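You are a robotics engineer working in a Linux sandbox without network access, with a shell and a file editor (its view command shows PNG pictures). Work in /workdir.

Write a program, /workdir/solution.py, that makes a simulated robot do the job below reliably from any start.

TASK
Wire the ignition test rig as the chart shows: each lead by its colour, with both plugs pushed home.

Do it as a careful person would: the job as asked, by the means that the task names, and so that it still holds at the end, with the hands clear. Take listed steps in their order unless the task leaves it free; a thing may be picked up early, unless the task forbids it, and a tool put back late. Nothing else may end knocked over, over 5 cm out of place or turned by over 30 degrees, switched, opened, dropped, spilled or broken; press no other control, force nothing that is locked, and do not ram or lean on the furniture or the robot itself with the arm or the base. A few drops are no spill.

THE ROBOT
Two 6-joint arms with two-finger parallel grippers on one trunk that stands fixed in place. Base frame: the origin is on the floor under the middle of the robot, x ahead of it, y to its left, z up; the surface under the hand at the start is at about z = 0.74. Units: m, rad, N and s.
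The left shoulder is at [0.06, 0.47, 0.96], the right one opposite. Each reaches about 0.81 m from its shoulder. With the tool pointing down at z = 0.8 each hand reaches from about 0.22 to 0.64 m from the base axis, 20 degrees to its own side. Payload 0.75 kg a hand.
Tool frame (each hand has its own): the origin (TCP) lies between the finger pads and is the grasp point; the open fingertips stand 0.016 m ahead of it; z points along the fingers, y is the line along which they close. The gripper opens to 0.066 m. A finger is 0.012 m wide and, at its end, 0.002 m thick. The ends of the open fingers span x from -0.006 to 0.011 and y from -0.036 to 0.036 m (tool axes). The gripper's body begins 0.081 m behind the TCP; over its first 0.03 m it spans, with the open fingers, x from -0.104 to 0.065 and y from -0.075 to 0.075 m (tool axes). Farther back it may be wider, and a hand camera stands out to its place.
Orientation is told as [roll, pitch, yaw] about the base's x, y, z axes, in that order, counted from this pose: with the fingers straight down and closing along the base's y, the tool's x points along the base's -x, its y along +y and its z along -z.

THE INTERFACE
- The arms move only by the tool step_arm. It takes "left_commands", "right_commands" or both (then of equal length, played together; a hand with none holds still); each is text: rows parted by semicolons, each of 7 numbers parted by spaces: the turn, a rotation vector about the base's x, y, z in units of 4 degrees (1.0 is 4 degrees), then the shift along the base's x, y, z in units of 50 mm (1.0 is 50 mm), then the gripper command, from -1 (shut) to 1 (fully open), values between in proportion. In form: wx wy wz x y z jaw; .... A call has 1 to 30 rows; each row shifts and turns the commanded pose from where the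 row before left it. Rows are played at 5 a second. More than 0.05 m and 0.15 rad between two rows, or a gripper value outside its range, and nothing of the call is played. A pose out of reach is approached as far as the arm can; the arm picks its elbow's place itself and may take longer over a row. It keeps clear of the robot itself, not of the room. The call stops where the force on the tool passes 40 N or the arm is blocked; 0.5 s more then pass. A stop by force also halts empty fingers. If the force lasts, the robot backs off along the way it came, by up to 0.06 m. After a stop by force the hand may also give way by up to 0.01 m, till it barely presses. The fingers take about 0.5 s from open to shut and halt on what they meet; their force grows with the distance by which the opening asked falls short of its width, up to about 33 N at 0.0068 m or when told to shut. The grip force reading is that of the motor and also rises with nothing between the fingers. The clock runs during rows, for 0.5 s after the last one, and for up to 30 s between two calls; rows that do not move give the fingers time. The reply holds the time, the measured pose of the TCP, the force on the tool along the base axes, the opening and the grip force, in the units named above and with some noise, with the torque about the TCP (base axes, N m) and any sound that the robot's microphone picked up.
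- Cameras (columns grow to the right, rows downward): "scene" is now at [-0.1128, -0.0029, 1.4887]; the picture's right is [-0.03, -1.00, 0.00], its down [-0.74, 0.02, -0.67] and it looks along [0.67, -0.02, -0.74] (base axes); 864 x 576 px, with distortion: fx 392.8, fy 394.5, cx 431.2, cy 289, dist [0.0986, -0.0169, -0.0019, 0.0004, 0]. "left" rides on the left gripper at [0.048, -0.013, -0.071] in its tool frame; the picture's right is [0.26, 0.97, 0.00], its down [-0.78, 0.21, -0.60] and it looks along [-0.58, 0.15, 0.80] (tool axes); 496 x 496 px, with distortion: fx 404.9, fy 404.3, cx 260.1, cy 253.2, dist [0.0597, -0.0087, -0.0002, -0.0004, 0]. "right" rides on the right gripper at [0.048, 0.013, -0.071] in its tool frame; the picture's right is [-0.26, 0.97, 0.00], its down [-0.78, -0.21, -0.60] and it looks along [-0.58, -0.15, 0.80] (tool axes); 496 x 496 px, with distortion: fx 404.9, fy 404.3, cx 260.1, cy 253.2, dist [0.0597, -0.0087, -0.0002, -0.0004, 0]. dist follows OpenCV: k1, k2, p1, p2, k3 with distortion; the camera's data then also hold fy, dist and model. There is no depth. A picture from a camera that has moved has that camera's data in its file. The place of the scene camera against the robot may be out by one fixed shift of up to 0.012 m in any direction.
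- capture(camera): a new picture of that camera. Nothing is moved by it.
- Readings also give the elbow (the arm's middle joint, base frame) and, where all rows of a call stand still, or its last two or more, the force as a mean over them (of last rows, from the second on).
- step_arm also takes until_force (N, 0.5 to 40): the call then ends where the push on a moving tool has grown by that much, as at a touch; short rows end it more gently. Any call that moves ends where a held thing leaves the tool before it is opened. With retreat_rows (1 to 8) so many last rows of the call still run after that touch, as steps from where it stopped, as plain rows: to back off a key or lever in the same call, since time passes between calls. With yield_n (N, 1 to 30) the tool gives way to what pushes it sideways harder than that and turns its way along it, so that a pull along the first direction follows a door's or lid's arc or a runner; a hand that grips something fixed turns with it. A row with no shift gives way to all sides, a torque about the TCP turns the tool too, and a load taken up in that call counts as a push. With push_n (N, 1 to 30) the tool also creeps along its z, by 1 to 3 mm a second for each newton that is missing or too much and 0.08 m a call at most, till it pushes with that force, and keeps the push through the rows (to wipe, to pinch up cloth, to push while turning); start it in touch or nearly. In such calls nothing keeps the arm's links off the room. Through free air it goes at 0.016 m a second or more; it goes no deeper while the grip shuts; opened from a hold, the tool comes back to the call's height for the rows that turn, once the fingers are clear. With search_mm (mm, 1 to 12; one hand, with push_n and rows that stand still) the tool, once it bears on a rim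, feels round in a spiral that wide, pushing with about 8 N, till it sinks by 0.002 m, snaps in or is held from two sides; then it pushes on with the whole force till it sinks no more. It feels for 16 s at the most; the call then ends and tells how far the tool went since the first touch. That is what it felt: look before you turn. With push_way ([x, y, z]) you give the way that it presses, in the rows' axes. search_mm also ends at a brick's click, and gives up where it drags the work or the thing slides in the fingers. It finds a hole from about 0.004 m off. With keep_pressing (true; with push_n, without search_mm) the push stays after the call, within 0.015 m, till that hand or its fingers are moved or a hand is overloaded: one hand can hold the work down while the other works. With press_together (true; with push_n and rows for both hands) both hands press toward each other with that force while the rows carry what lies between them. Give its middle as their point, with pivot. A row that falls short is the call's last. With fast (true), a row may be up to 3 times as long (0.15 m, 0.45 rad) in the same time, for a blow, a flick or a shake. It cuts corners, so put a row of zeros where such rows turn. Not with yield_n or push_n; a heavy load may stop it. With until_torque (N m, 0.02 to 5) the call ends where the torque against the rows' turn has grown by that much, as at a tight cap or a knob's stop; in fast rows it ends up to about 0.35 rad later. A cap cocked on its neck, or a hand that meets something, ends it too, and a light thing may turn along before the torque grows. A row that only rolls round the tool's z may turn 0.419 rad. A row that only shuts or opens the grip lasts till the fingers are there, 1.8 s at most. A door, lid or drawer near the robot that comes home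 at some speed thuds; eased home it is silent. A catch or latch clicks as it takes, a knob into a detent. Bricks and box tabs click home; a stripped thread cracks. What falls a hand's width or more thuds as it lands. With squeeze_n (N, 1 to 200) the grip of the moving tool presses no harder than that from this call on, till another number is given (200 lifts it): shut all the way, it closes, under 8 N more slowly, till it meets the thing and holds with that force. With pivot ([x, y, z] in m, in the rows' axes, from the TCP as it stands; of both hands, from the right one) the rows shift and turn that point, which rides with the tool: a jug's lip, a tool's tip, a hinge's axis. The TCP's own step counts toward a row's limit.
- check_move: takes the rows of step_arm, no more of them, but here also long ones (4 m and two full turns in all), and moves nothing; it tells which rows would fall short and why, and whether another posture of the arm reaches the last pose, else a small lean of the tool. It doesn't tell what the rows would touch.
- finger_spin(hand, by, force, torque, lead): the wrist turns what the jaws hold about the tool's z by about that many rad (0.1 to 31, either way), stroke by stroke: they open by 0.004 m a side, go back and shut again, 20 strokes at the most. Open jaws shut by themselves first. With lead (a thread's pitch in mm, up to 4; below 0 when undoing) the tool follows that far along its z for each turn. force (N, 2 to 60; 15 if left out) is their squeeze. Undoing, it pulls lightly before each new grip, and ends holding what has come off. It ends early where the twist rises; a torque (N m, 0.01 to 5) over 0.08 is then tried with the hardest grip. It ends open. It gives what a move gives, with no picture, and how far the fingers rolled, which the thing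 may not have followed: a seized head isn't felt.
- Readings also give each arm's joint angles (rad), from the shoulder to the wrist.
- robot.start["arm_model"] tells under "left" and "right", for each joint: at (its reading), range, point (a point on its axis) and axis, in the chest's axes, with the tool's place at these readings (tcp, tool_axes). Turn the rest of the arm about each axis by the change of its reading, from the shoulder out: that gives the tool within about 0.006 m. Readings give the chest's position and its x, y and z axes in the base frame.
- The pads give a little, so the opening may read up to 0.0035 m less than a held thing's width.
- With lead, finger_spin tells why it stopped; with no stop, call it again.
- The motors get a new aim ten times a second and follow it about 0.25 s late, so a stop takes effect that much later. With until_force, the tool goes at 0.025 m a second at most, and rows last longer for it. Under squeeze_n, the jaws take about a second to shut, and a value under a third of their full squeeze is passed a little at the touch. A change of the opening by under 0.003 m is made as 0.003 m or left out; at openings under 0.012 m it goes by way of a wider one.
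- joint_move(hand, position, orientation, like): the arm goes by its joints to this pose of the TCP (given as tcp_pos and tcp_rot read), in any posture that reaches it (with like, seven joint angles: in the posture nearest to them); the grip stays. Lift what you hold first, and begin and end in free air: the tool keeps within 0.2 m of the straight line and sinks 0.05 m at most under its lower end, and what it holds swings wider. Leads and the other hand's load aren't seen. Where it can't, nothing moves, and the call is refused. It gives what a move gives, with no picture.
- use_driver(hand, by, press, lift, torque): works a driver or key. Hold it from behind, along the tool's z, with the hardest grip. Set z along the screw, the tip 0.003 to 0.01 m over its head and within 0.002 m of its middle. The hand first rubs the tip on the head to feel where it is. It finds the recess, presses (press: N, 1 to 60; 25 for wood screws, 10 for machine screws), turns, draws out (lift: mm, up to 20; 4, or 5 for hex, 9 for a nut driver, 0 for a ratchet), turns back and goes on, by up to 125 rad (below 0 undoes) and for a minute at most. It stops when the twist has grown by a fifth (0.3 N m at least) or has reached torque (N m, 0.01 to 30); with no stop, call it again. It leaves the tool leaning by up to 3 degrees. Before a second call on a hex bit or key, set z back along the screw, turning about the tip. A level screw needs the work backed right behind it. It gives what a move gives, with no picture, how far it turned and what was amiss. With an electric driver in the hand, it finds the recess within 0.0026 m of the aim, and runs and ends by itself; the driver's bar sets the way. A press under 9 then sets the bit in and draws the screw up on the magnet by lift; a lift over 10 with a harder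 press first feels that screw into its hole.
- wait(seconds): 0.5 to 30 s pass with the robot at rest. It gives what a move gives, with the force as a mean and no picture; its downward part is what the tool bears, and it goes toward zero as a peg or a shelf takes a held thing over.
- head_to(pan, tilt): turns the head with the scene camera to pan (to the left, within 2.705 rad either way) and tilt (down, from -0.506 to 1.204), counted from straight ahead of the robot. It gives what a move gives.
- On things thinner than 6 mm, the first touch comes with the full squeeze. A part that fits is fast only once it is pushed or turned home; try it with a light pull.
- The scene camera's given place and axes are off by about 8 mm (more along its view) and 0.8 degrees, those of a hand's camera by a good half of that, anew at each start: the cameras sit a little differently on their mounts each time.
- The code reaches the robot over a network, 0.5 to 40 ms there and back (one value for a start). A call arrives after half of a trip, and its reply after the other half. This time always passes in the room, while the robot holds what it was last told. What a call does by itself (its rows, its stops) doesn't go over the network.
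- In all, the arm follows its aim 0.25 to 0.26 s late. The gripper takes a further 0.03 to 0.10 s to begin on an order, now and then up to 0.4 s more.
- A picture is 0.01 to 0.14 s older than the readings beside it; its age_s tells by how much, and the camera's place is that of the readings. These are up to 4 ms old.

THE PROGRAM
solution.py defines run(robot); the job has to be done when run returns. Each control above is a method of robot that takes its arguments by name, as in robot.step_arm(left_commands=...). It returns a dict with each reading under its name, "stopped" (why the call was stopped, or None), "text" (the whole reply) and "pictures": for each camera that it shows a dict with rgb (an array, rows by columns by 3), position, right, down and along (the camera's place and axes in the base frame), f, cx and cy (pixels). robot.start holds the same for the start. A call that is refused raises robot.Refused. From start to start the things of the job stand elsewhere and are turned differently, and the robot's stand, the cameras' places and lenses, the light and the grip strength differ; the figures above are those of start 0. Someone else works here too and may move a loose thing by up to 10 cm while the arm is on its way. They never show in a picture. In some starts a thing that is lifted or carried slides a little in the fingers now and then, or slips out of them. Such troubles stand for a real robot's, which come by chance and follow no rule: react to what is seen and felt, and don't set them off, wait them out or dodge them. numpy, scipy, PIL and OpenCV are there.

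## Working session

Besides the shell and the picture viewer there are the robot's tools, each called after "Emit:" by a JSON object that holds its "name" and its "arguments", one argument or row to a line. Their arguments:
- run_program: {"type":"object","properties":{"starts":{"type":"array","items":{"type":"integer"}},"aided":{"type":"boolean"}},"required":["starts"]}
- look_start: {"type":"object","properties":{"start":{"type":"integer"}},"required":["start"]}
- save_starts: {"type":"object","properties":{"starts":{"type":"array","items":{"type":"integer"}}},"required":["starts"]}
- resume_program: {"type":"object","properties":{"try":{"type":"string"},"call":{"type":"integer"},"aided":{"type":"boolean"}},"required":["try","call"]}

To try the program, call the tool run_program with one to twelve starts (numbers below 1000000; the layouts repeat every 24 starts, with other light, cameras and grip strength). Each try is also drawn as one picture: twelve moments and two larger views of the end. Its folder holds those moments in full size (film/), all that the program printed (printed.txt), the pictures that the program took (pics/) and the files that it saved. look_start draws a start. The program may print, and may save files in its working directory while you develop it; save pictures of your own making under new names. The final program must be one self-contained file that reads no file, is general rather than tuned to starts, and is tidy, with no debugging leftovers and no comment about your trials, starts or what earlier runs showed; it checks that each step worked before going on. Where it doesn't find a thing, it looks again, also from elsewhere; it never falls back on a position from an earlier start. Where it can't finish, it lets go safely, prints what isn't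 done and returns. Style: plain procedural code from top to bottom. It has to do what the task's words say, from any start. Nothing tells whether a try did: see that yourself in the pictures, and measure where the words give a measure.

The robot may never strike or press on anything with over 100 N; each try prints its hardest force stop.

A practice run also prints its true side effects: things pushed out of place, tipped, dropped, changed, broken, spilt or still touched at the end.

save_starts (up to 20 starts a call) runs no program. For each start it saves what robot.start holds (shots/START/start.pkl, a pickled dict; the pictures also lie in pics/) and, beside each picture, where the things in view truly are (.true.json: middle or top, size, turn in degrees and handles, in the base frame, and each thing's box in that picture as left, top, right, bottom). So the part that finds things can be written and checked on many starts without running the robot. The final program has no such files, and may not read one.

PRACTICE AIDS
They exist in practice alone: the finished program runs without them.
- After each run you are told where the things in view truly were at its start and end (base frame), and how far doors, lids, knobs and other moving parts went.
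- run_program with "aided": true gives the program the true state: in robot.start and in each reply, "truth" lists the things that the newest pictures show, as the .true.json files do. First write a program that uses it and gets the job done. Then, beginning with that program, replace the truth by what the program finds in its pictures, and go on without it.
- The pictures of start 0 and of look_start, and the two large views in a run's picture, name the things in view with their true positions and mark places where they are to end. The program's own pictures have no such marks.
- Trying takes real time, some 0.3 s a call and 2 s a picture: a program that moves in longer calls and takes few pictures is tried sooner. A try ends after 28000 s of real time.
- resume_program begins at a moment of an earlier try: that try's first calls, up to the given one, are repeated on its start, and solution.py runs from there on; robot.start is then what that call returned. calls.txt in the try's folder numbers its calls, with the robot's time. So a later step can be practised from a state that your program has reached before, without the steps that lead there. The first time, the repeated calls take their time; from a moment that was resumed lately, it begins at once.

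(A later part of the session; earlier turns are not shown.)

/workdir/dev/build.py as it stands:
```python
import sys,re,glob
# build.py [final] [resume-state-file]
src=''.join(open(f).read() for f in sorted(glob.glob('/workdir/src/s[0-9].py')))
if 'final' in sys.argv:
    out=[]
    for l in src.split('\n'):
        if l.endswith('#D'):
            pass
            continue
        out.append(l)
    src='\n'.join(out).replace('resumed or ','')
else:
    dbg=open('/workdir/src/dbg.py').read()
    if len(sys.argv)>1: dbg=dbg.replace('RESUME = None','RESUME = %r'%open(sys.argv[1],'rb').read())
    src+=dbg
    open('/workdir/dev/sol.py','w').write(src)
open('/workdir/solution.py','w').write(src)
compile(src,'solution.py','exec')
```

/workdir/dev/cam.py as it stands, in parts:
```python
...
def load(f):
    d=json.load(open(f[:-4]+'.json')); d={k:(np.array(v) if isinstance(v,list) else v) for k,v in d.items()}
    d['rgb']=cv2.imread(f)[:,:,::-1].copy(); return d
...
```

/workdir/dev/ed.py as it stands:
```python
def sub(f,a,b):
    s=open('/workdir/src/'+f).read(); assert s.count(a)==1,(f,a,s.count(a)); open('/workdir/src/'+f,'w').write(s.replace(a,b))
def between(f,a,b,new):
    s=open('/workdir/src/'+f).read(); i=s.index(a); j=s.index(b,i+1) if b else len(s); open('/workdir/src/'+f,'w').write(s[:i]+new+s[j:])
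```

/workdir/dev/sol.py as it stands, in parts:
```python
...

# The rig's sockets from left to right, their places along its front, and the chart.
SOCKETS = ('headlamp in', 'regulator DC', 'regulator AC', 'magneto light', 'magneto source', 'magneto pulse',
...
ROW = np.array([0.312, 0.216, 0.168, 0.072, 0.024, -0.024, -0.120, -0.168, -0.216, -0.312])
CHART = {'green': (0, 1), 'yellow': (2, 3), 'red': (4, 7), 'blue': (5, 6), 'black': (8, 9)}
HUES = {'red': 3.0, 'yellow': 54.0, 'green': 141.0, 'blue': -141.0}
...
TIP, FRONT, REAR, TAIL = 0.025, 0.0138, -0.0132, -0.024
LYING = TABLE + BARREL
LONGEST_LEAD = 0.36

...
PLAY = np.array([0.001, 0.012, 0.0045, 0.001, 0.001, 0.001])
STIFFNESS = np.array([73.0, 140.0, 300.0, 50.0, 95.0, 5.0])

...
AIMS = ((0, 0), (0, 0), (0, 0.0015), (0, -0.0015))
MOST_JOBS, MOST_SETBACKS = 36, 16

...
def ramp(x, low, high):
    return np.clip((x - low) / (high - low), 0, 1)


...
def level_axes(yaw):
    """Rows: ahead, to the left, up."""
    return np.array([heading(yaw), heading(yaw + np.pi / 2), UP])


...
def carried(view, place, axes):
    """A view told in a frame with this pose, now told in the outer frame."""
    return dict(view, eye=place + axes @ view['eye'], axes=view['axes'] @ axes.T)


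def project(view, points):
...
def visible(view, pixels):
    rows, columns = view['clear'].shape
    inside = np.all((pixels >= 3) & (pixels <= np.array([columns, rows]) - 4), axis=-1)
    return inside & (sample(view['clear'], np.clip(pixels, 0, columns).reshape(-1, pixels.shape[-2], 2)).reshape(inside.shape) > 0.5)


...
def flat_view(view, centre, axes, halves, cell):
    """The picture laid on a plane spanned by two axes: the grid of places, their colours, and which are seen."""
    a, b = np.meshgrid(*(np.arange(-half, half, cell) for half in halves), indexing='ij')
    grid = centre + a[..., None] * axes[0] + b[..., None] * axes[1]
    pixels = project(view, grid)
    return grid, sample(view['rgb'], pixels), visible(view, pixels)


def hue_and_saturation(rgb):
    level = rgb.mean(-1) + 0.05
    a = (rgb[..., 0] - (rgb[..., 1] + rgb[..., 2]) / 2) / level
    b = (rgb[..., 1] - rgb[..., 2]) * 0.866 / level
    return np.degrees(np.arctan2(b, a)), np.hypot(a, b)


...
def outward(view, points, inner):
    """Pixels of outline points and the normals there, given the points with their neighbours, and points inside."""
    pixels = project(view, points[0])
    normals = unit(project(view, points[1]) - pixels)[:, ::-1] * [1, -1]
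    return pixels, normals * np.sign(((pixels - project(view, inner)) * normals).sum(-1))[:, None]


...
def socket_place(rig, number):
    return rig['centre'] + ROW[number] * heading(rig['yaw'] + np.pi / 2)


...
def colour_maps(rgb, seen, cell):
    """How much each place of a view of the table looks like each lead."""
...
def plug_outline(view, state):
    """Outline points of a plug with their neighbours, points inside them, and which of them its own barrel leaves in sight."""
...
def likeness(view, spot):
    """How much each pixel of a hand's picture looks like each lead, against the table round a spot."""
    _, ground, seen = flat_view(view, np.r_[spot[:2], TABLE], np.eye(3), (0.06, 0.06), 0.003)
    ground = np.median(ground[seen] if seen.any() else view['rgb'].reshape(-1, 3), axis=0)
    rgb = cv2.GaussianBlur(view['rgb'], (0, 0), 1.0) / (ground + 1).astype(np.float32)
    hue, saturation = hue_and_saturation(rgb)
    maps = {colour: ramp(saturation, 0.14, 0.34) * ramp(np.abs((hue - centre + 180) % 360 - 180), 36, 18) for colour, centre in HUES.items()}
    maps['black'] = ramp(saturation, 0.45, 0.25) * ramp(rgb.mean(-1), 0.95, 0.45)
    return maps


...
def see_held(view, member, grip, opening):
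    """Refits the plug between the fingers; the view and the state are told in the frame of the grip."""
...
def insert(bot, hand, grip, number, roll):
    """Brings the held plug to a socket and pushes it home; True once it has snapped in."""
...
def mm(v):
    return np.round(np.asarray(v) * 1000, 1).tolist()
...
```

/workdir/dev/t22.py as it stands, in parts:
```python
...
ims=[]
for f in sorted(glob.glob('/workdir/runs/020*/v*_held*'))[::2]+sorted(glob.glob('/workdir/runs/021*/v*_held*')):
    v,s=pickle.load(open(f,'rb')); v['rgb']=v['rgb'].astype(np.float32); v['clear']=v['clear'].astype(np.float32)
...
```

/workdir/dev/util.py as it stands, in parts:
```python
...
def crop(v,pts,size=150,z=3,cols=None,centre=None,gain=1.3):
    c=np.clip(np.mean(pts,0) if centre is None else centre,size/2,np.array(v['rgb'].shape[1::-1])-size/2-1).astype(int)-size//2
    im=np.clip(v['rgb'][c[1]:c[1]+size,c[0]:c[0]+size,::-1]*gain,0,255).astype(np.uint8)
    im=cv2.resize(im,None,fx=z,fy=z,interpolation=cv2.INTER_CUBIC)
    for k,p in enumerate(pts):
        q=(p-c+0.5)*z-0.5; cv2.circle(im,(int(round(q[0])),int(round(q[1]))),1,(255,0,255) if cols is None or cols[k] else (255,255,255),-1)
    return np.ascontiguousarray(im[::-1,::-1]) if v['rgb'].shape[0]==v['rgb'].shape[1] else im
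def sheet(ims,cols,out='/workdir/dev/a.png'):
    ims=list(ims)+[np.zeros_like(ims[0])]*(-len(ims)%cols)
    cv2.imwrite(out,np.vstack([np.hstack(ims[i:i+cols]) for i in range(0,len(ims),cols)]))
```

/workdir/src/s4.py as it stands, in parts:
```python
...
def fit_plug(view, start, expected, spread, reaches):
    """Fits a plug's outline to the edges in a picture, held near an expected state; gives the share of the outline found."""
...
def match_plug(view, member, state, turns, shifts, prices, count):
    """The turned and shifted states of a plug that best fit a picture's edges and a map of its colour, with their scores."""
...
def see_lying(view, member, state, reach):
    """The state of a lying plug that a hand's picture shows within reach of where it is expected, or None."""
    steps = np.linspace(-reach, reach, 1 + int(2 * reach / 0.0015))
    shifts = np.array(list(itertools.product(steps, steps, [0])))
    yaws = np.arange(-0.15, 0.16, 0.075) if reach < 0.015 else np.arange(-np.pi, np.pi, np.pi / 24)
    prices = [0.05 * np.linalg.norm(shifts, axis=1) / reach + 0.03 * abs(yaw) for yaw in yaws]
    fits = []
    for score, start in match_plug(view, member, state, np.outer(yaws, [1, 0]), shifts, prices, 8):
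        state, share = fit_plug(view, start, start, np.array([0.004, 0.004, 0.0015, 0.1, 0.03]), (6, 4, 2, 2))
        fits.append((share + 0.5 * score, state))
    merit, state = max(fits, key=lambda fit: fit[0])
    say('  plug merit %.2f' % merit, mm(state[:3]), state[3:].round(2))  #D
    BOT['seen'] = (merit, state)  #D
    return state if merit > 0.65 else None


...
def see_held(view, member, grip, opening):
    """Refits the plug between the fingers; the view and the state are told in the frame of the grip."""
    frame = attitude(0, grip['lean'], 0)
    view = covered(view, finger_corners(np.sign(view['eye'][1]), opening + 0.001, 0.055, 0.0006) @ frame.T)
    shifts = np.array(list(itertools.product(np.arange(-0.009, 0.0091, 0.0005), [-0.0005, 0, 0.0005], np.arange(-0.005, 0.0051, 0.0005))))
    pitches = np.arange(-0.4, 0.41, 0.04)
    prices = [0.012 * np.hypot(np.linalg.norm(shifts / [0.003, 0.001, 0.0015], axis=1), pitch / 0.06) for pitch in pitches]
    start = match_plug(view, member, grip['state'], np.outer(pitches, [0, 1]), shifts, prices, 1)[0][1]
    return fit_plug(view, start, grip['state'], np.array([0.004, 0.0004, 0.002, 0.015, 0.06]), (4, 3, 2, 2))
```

View /workdir/dev/a.png

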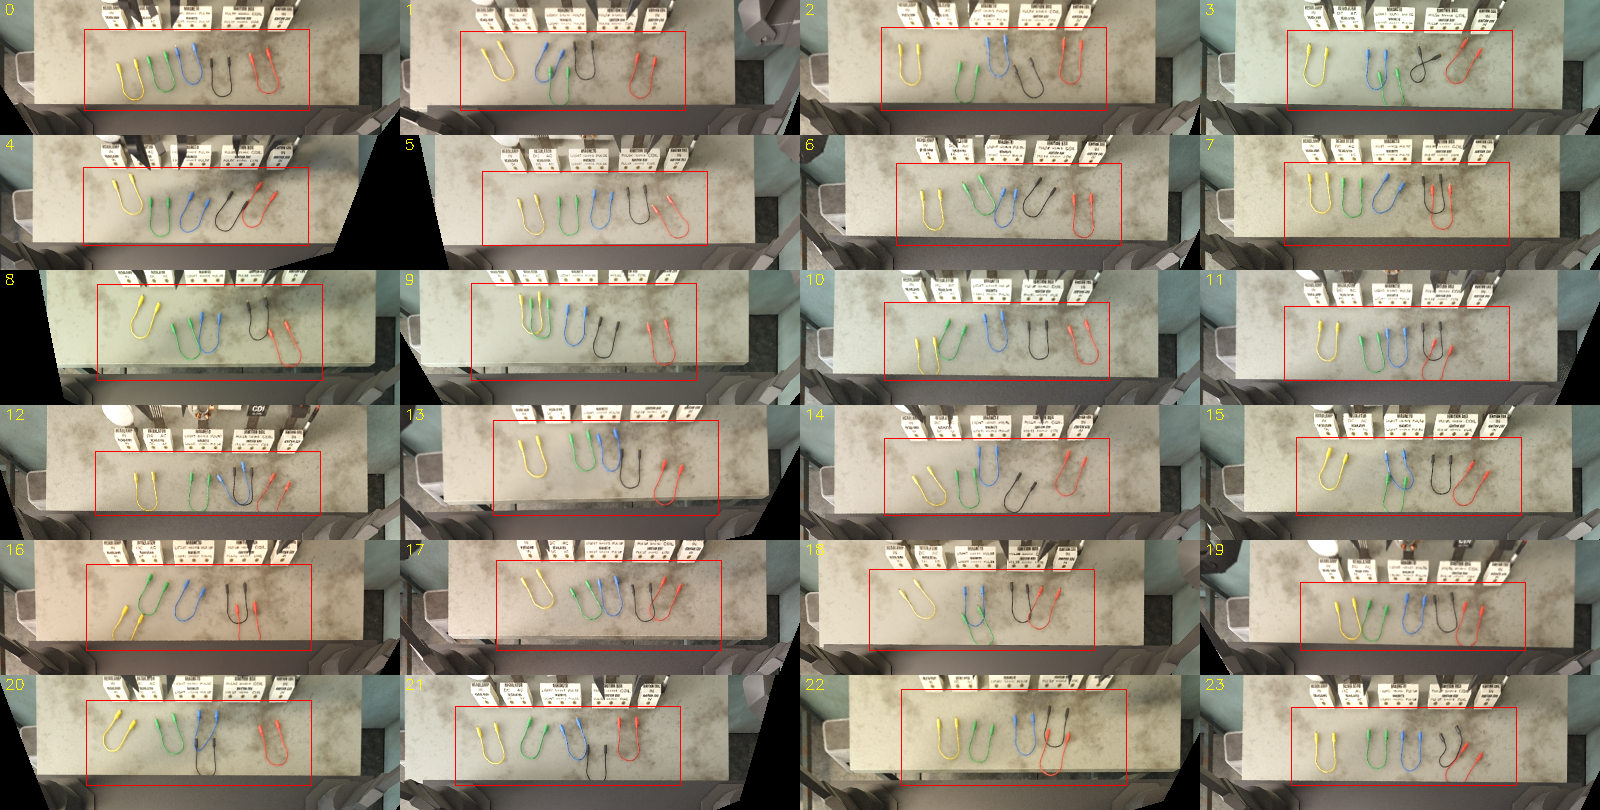

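```bash
cd /workdir/dev && cat > p7.py <<'E'
from ed import *
sub('s0.py',"STIFFNESS = np.array([73.0, 140.0, 300.0, 50.0, 95.0, 5.0])","STIFFNESS = np.array([69.0, 235.0, 285.0, 52.0, 120.0, 5.5])")
sub('s0.py',"""CHART = {'green': (0, 1), 'yellow': (2, 3), 'red': (4, 7), 'blue': (5, 6), 'black': (8, 9)}""",
"""CHART = {'blue': (5, 6), 'red': (4, 7), 'yellow': (2, 3), 'green': (0, 1), 'black': (8, 9)}""")
sub('s0.py',"# The rig's sockets from left to right, their places along its front, and the chart.","# The rig's sockets from left to right, their places along its front, and the chart from the middle of the row outward.")
sub('s0.py',"LONGEST_LEAD = 0.36","LONGEST_LEAD, LOOP_DEPTH = 0.36, 0.15")
sub('s0.py',"MOST_JOBS, MOST_SETBACKS = 36, 16","MOST_JOBS, MOST_SETBACKS = 44, 18")
# black likeness
sub('s4.py',"""    maps['black'] = ramp(saturation, 0.45, 0.25) * ramp(rgb.mean(-1), 0.95, 0.45)
""","""    level = rgb.mean(-1)
    beside_white = cv2.dilate(level, np.ones((15, 15))) * 0.75
    maps['black'] = ramp(saturation, 0.45, 0.25) * ramp(level / np.maximum(beside_white, 1), 0.95, 0.45)
""")
E
python3 p7.py && python3 build.py && cat > t29.py <<'E'
import sys,pickle,glob,re; sys.path.insert(0,'/workdir/dev')
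import sol; from sol import *
from util import *
ims=[]
for f in sorted(glob.glob('/workdir/runs/021*/v*_held*'))+sorted(glob.glob('/workdir/runs/024*/v*_held*')):
    v,s=pickle.load(open(f,'rb')); v['rgb']=v['rgb'].astype(np.float32); v['clear']=v['clear'].astype(np.float32)
    if not v.get('extra'): continue
    grip,w=v['extra']
    if grip['colour']!='black': continue
    if abs(grip['state'][4])>0.1: grip=dict(grip,state=np.array([0.002,0,-0.0125,0,0]))
    vv=carried(v,np.array([0,0,0.778]),np.eye(3))
    s2,q=see_held(v,likeness(vv,np.array([-0.03,0,0]))[grip['colour']],grip,w)
    print(f[14:32],mm(s2[:3]),s2[3:].round(2),round(q,2),end=' | ' if len(ims)%2==0 else '\n')
    P,I,sh=plug_outline(v,s2); px=project(v,P[0])
    im=crop(v,px,170,1,cols=sh&visible(v,px),gain=240/np.percentile(v['rgb'],97)); cv2.putText(im,f.split('/v')[-1][:4],(4,14),0,0.5,(0,255,255),1); ims.append(im)
sheet(ims,8)
E
python3 t29.py
```

```text
021_start0/v0071_h [0.2, 0.1, -10.7] [0.01 0.03] 0.84 | 021_start0/v0103_h [0.1, 0.1, -10.7] [0.01 0.02] 0.82
021_start0/v0132_h [-0.1, 0.1, -11.0] [0.01 0.07] 0.85 | 021_start9/v0075_h [-0.3, -0.1, -11.1] [0.01 0.02] 0.85
024_start12/v0370_ [3.1, -0.3, -12.2] [0.01 0.06] 0.78 | 024_start12/v0442_ [-0.8, 0.0, -11.1] [ 0.02 -0.11] 0.76
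024_start12/v0473_ [-0.8, 0.1, -10.8] [ 0.01 -0.11] 0.78 | 024_start12/v0503_ [-0.7, 0.0, -11.3] [ 0.01 -0.1 ] 0.81
024_start12/v0536_ [-0.3, -0.3, -11.4] [ 0.01 -0.09] 0.7 | 024_start12/v0602_ [2.0, 0.4, -11.3] [-0.   -0.05] 0.78
024_start12/v0632_ [7.0, -0.7, -19.2] [ 0.03 -0.19] 0.49 | 024_start12/v0662_ [2.3, 0.1, -13.1] [-0.   -0.15] 0.71
024_start12/v0691_ [1.8, 0.3, -11.3] [ 0.01 -0.05] 0.89 | 024_start12/v1309_ [-0.2, 0.3, -7.2] [ 0.03 -0.33] 0.61
024_start12/v1340_ [2.5, -1.0, -9.9] [ 0.03 -0.11] 0.43 | 024_start12/v1371_ [0.1, 0.2, -8.9] [0.01 0.07] 0.62
024_start12/v1401_ [14.1, -0.6, -9.8] [-0.04 -0.2 ] 0.65 | 024_start12/v1469_ [-0.8, 0.2, -12.6] [ 0.02 -0.01] 0.89
024_start12/v1556_ [-0.4, 0.3, -12.6] [ 0.01 -0.16] 0.56 | 024_start12/v1586_ [1.4, -0.1, -13.2] [ 0.01 -0.11] 0.73
024_start12/v1616_ [1.6, 0.2, -11.7] [ 0.01 -0.03] 0.83 | 024_start12/v1645_ [2.1, -0.2, -12.7] [-0.01 -0.  ] 0.84
024_start12/v1711_ [1.0, 0.3, -12.1] [ 0.01 -0.  ] 0.82 | 024_start12/v1740_ [1.6, 0.2, -13.2] [0.01 0.02] 0.8
024_start12/v1772_ [1.5, 0.1, -12.6] [0.01 0.01] 0.91 | 024_start12/v1801_ [1.4, 0.1, -12.9] [0.01 0.03] 0.86
024_start12/v1883_ [-0.2, -0.3, -13.6] [-0.01 -0.1 ] 0.84 | 024_start12/v1912_ [0.7, -0.2, -12.8] [0.01 0.03] 0.8
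024_start12/v1945_ [0.3, 0.2, -13.1] [0.01 0.09] 0.79 | 024_start12/v1975_ [0.3, -0.5, -15.1] [-0.02 -0.07] 0.64
024_start12/v2042_ [-0.4, 0.1, -11.2] [ 0.02 -0.06] 0.81 | 024_start24/v0072_ [0.1, -0.1, -12.1] [0.01 0.03] 0.84
024_start24/v0101_ [0.2, -0.2, -11.9] [ 0.01 -0.01] 0.84 | 024_start24/v0163_ [0.7, 0.1, -12.6] [ 0.   -0.02] 0.73
024_start24/v0912_ [0.5, 0.1, -10.9] [-0.   -0.03] 0.86 | 024_start24/v0973_ [-2.2, -0.2, -14.9] [0.01 0.06] 0.82
024_start24/v1065_ [1.5, -0.3, -15.2] [ 0.   -0.03] 0.74 | 024_start24/v1155_ [2.9, -0.2, -12.5] [0.01 0.05] 0.82
024_start33/v0808_ [1.6, 0.5, -11.2] [0.01 0.04] 0.86 | 024_start33/v0870_ [2.6, 0.3, -11.0] [0.01 0.02] 0.86
024_start7/v0422_h [-2.2, -0.1, -11.6] [0.01 0.01] 0.81 | 024_start7/v0454_h [-2.2, 0.1, -11.1] [0.   0.01] 0.8
024_start7/v0522_h [-1.2, 0.2, -10.5] [-0.   -0.12] 0.74 | 
```

View /workdir/dev/a.png

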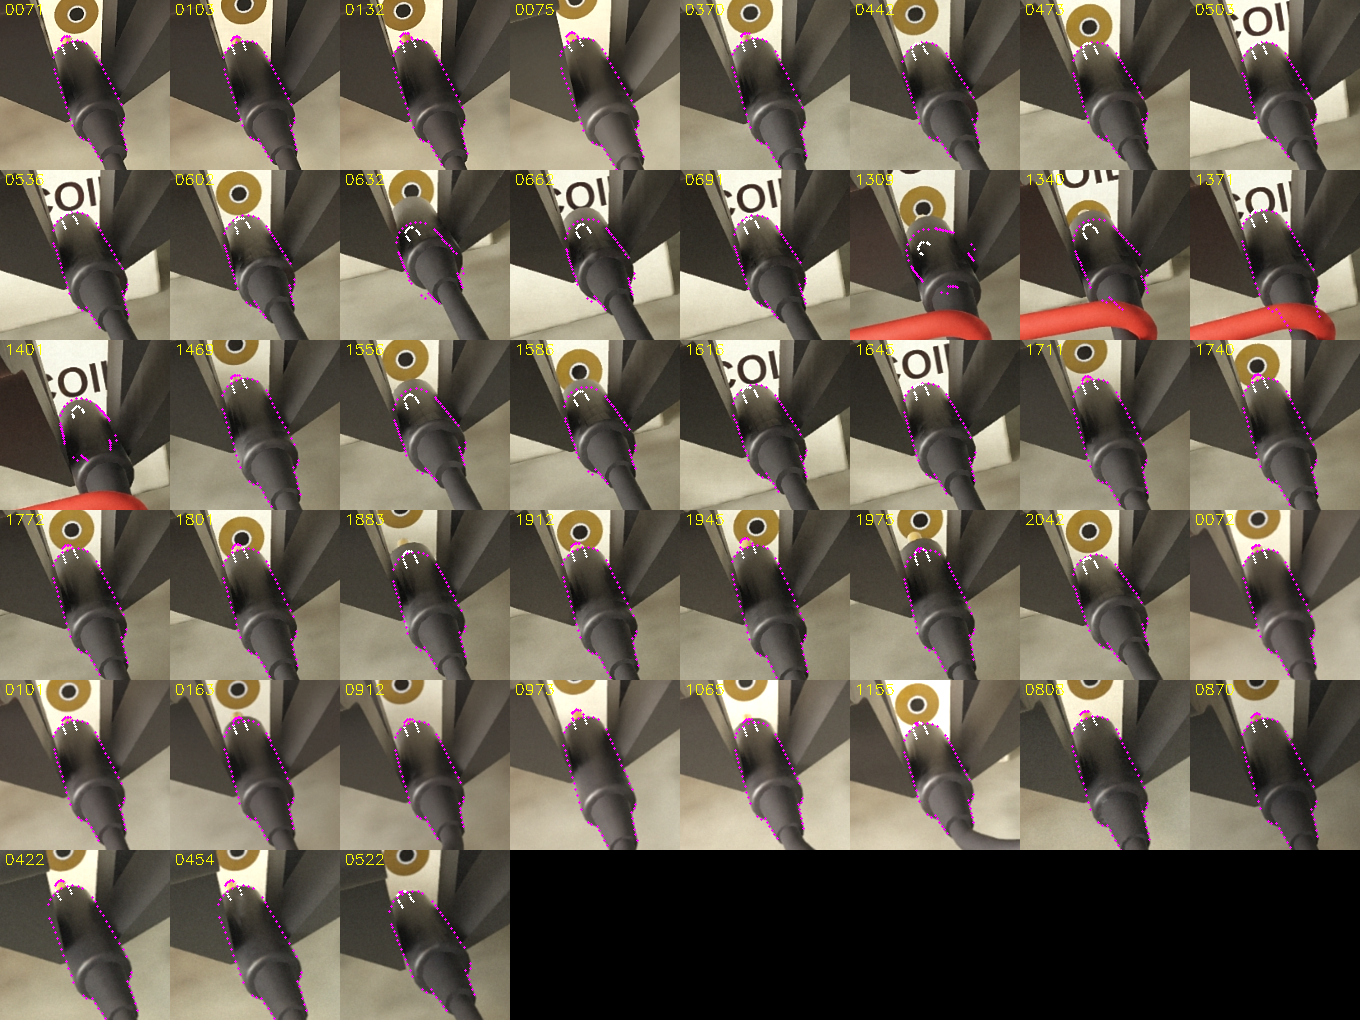

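```bash
cd /workdir/dev && cat > p8.py <<'E'
from ed import *
sub('s4.py',"""    beside_white = cv2.dilate(level, np.ones((15, 15))) * 0.75
    maps['black'] = ramp(saturation, 0.45, 0.25) * ramp(level / np.maximum(beside_white, 1), 0.95, 0.45)
""","""    whitest_near = cv2.dilate(rgb.min(-1), np.ones((21, 21))) + 0.01
    maps['black'] = ramp(saturation, 0.45, 0.25) * np.maximum(ramp(level, 0.95, 0.45), ramp(level / whitest_near, 0.85, 0.68))
""")
between('s4.py',"    start = match_plug(view, member, grip['state']",None,"""    fits = []
    for score, start in match_plug(view, member, grip['state'], np.outer(pitches, [0, 1]), shifts, prices, 4):
        fits.append((*fit_plug(view, start, grip['state'], np.array([0.004, 0.0004, 0.002, 0.015, 0.06]), (4, 3, 2, 2)), score))
    return max(fits, key=lambda fit: fit[1] + 2 * fit[2])[:2]


""")
E
python3 p8.py && python3 build.py && python3 t29.py
```

```text
021_start0/v0071_h [0.2, 0.1, -10.7] [0.01 0.03] 0.91 | 021_start0/v0103_h [0.1, 0.1, -10.7] [0.01 0.02] 0.82
021_start0/v0132_h [-0.1, 0.1, -11.0] [0.01 0.07] 0.85 | 021_start9/v0075_h [-0.3, -0.1, -11.1] [0.01 0.02] 0.85
024_start12/v0370_ [2.6, -0.2, -11.8] [0.01 0.05] 0.84 | 024_start12/v0442_ [-0.8, 0.0, -11.1] [ 0.02 -0.11] 0.76
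024_start12/v0473_ [-0.8, 0.1, -10.8] [ 0.01 -0.11] 0.78 | 024_start12/v0503_ [-0.7, 0.0, -11.3] [ 0.01 -0.1 ] 0.81
024_start12/v0536_ [-0.3, -0.3, -11.4] [ 0.01 -0.09] 0.7 | 024_start12/v0602_ [2.0, 0.4, -11.3] [-0.   -0.05] 0.78
024_start12/v0632_ [1.5, 0.2, -10.9] [ 0.01 -0.05] 0.83 | 024_start12/v0662_ [2.6, 0.4, -11.2] [ 0.01 -0.03] 0.83
024_start12/v0691_ [1.9, 0.3, -11.4] [ 0.01 -0.04] 0.91 | 024_start12/v1309_ [4.7, -0.4, -10.6] [0.01 0.08] 0.72
024_start12/v1340_ [9.7, -0.8, -11.2] [0.01 0.03] 0.59 | 024_start12/v1371_ [-1.7, 0.5, -8.0] [0.01 0.05] 0.65
024_start12/v1401_ [8.7, -0.6, -10.8] [0.01 0.01] 0.64 | 024_start12/v1469_ [-0.8, 0.2, -12.6] [ 0.02 -0.01] 0.89
024_start12/v1556_ [0.8, 0.2, -11.7] [ 0.01 -0.04] 0.86 | 024_start12/v1586_ [1.1, 0.1, -11.5] [ 0.01 -0.03] 0.86
024_start12/v1616_ [1.6, 0.2, -11.7] [ 0.01 -0.03] 0.83 | 024_start12/v1645_ [2.1, -0.2, -12.7] [-0.01 -0.  ] 0.89
024_start12/v1711_ [1.5, 0.2, -12.5] [0.01 0.01] 0.75 | 024_start12/v1740_ [1.6, 0.2, -13.2] [0.01 0.02] 0.8
024_start12/v1772_ [1.5, 0.2, -12.6] [0.01 0.01] 0.93 | 024_start12/v1801_ [1.4, 0.1, -12.9] [0.01 0.03] 0.86
024_start12/v1883_ [0.8, 0.0, -12.7] [0.02 0.03] 0.84 | 024_start12/v1912_ [0.7, -0.2, -12.8] [0.01 0.03] 0.8
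024_start12/v1945_ [0.3, 0.2, -13.1] [0.01 0.09] 0.79 | 024_start12/v1975_ [0.8, -0.2, -13.5] [0.01 0.09] 0.81
024_start12/v2042_ [-0.4, 0.1, -11.2] [ 0.02 -0.06] 0.81 | 024_start24/v0072_ [0.1, -0.1, -12.1] [0.01 0.03] 0.84
024_start24/v0101_ [0.1, -0.2, -11.8] [ 0.01 -0.01] 0.84 | 024_start24/v0163_ [2.7, -0.1, -13.6] [0.02 0.1 ] 0.85
024_start24/v0912_ [0.5, 0.1, -10.9] [-0.   -0.03] 0.86 | 024_start24/v0973_ [-2.2, -0.2, -14.9] [0.01 0.06] 0.8
024_start24/v1065_ [1.3, -0.1, -14.3] [0.01 0.01] 0.87 | 024_start24/v1155_ [3.1, -0.2, -12.7] [0.01 0.05] 0.83
024_start33/v0808_ [1.6, 0.5, -11.2] [0.01 0.04] 0.89 | 024_start33/v0870_ [2.6, 0.3, -11.0] [0.01 0.02] 0.86
024_start7/v0422_h [-2.2, -0.1, -11.6] [0.01 0.01] 0.81 | 024_start7/v0454_h [-2.2, 0.1, -11.1] [0.   0.01] 0.8
024_start7/v0522_h [-1.2, 0.2, -10.5] [-0.   -0.12] 0.71 | 
```

View /workdir/dev/a.png

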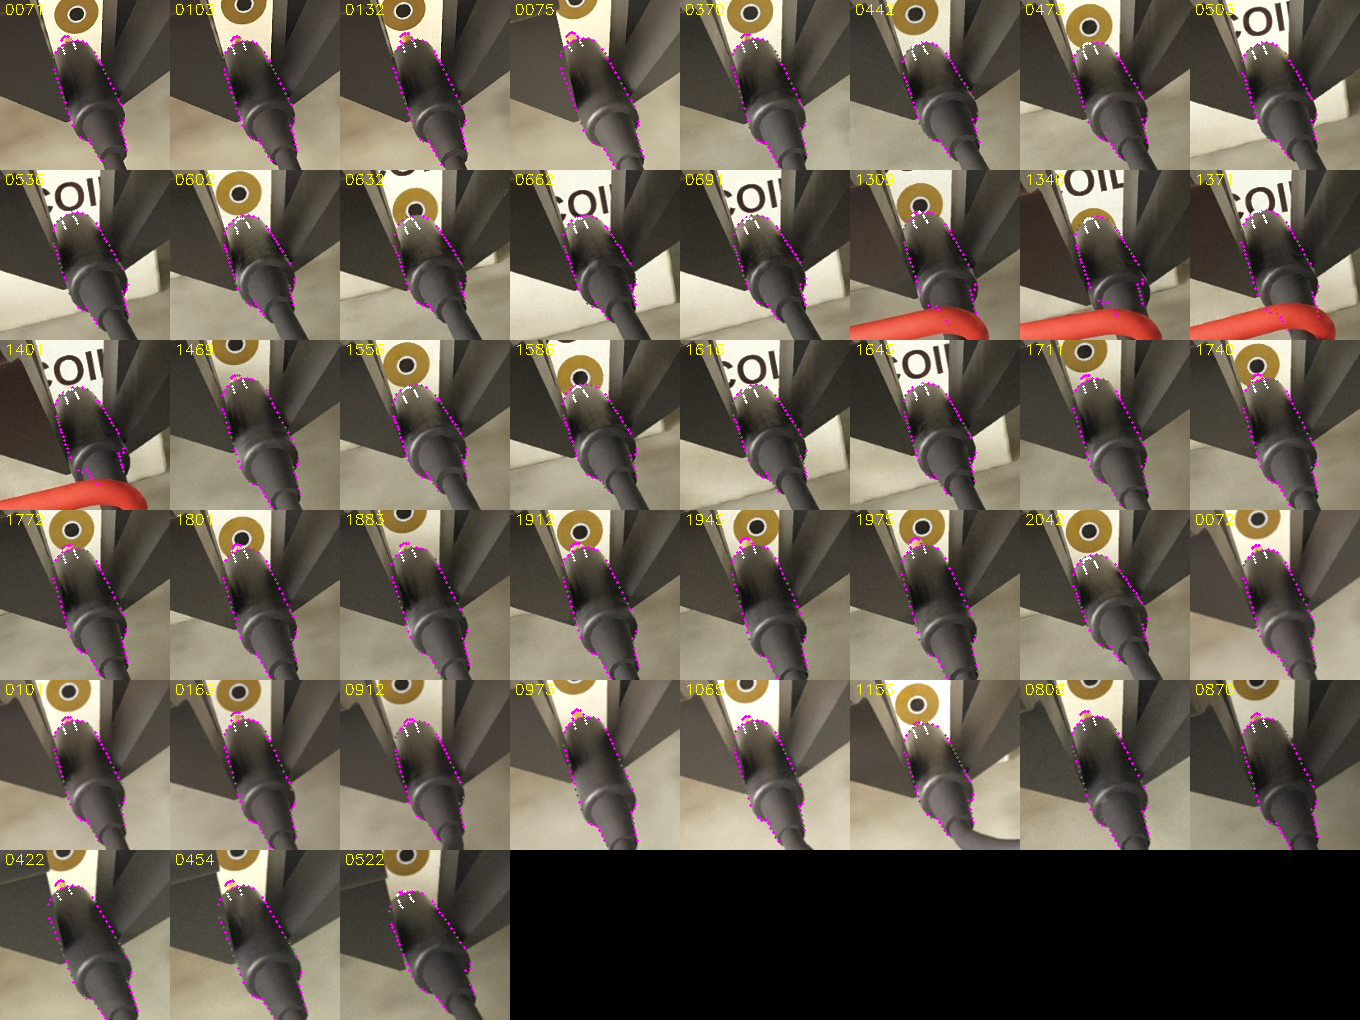

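```bash
cd /workdir/dev && sed -i "s#sorted(glob.glob('/workdir/runs/020\*/v\*_held\*'))\[::2\]+sorted(glob.glob('/workdir/runs/021\*/v\*_held\*'))#sorted(glob.glob('/workdir/runs/02[14]*/v*_held*'))#" t22.py && python3 t22.py | grep -v black; cat > t30.py <<'E'
import sys,pickle,glob; sys.path.insert(0,'/workdir/dev')
import sol; from sol import *
from util import *
def seated_shares(rig, view):
    cell, axes = 0.001, level_axes(rig['yaw'])
    grid, rgb, seen = flat_view(view, rig['centre'] - 0.06 * axes[0], axes, (0.07, 0.36), cell)
    maps = colour_maps(rgb, seen, cell)
    out={}
    for colour, numbers in CHART.items():
        barrels = ndimage.uniform_filter(maps[colour], (21, 7))
        for number in numbers:
            out[number]=barrels[np.linalg.norm(grid - socket_place(rig, number) + FRONT * axes[0], axis=-1) < 0.004].max()
    return out
for r in sorted(glob.glob('/workdir/runs/02[14]*')):
    A={n:[] for n in range(10)};B={n:[] for n in range(10)}
    for f in sorted(glob.glob(r+'/t*.pkl')):
        v,plugs,rig,home,truth=pickle.load(open(f,'rb')); v['rgb']=v['rgb'].astype(np.float32); v['clear']=np.ones(v['rgb'].shape[:2],np.float32)
        for n,s in seated_shares(rig,v).items(): (A if n in home else B)[n].append(round(float(s),2))
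    print(r[14:],'home',' '.join('%d:%.2f-%.2f'%(n,min(a),max(a)) for n,a in A.items() if a)); print('     open',[max(b) for b in B.values() if b])
E
python3 t30.py
```

```text
021_start9/v0889_held_46 yellow [0.0, 0.0, 0.0] [0. 0.] 0.7
024_start12/v1052_held_7 green [11.9, -0.9, 1.2] [ 0.03 -0.62] 0.78
024_start12/v1082_held_7 green [5.9, 0.0, -2.0] [-0.03 -0.18] 0.45
024_start12/v1112_held_8 green [7.9, -0.2, 1.9] [ 0.05 -0.34] 0.59
024_start12/v1141_held_8 green [0.0, 0.0, 0.0] [0. 0.] 0.6
024_start33/v0631_held_4 yellow [0.0, 0.0, 0.0] [0. 0.] 0.67
024_start33/v0663_held_4 yellow [-0.0, -0.0, 0.0] [-0.  0.] 0.65
024_start7/v0279_held_25 red [0.0, 0.0, 0.0] [0. 0.] 0.55
024_start7/v0315_held_26 red [0.0, 0.0, 0.0] [0. 0.] 0.54
021_start0 home 3:0.99-0.99 4:0.98-1.00 5:1.00-1.00 6:0.99-1.00 7:0.99-0.99 9:0.97-0.99
     open [0.0, 0.0, 0.16, 0.17, 0.0, 0.0, 0.0, 0.0, 0.08, 0.06]
021_start9 home 0:0.89-0.97 1:0.95-0.98 2:0.97-0.98 3:0.91-0.96 4:0.97-0.99 5:0.98-0.99 6:1.00-1.00 7:0.95-0.97 9:0.98-0.99
     open [0.0, 0.0, 0.12, 0.08, 0.0, 0.0, 0.0, 0.0, 0.09, 0.09]
024_start12 home 1:0.93-0.97 2:0.10-0.98 3:0.09-0.87 4:0.88-0.95 5:0.99-1.00 6:1.00-1.00 7:0.97-0.99 8:0.83-0.83 9:0.79-0.90
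     open [0.96, 0.0, 0.18, 0.14, 0.0, 0.0, 0.0, 0.0, 0.06, 0.11]
024_start24 home 0:0.97-0.98 1:0.97-0.98 2:0.99-1.00 3:0.89-0.99 4:0.98-0.98 5:0.98-1.00 6:0.99-1.00 7:0.97-0.99 8:0.07-0.96 9:0.07-0.93
     open [0.0, 0.0, 0.09, 0.09, 0.0, 0.0, 0.0, 0.0, 0.08, 0.15]
024_start33 home 0:0.97-0.98 1:0.00-0.98 2:0.99-1.00 3:0.96-0.99 4:0.96-0.99 5:0.99-1.00 6:0.99-1.00 7:0.99-1.00 8:0.98-0.99 9:0.97-0.98
     open [0.0, 0.0, 0.11, 0.05, 0.0, 0.0, 0.0, 0.0, 0.06, 0.06]
024_start7 home 0:0.96-0.98 1:0.98-0.99 2:0.99-0.99 3:0.98-0.99 5:0.92-0.99 6:0.99-1.00 7:1.00-1.00 8:0.97-0.98 9:0.96-0.97
     open [0.0, 0.0, 0.07, 0.11, 0.0, 0.0, 0.0, 0.0, 0.04, 0.07]
```

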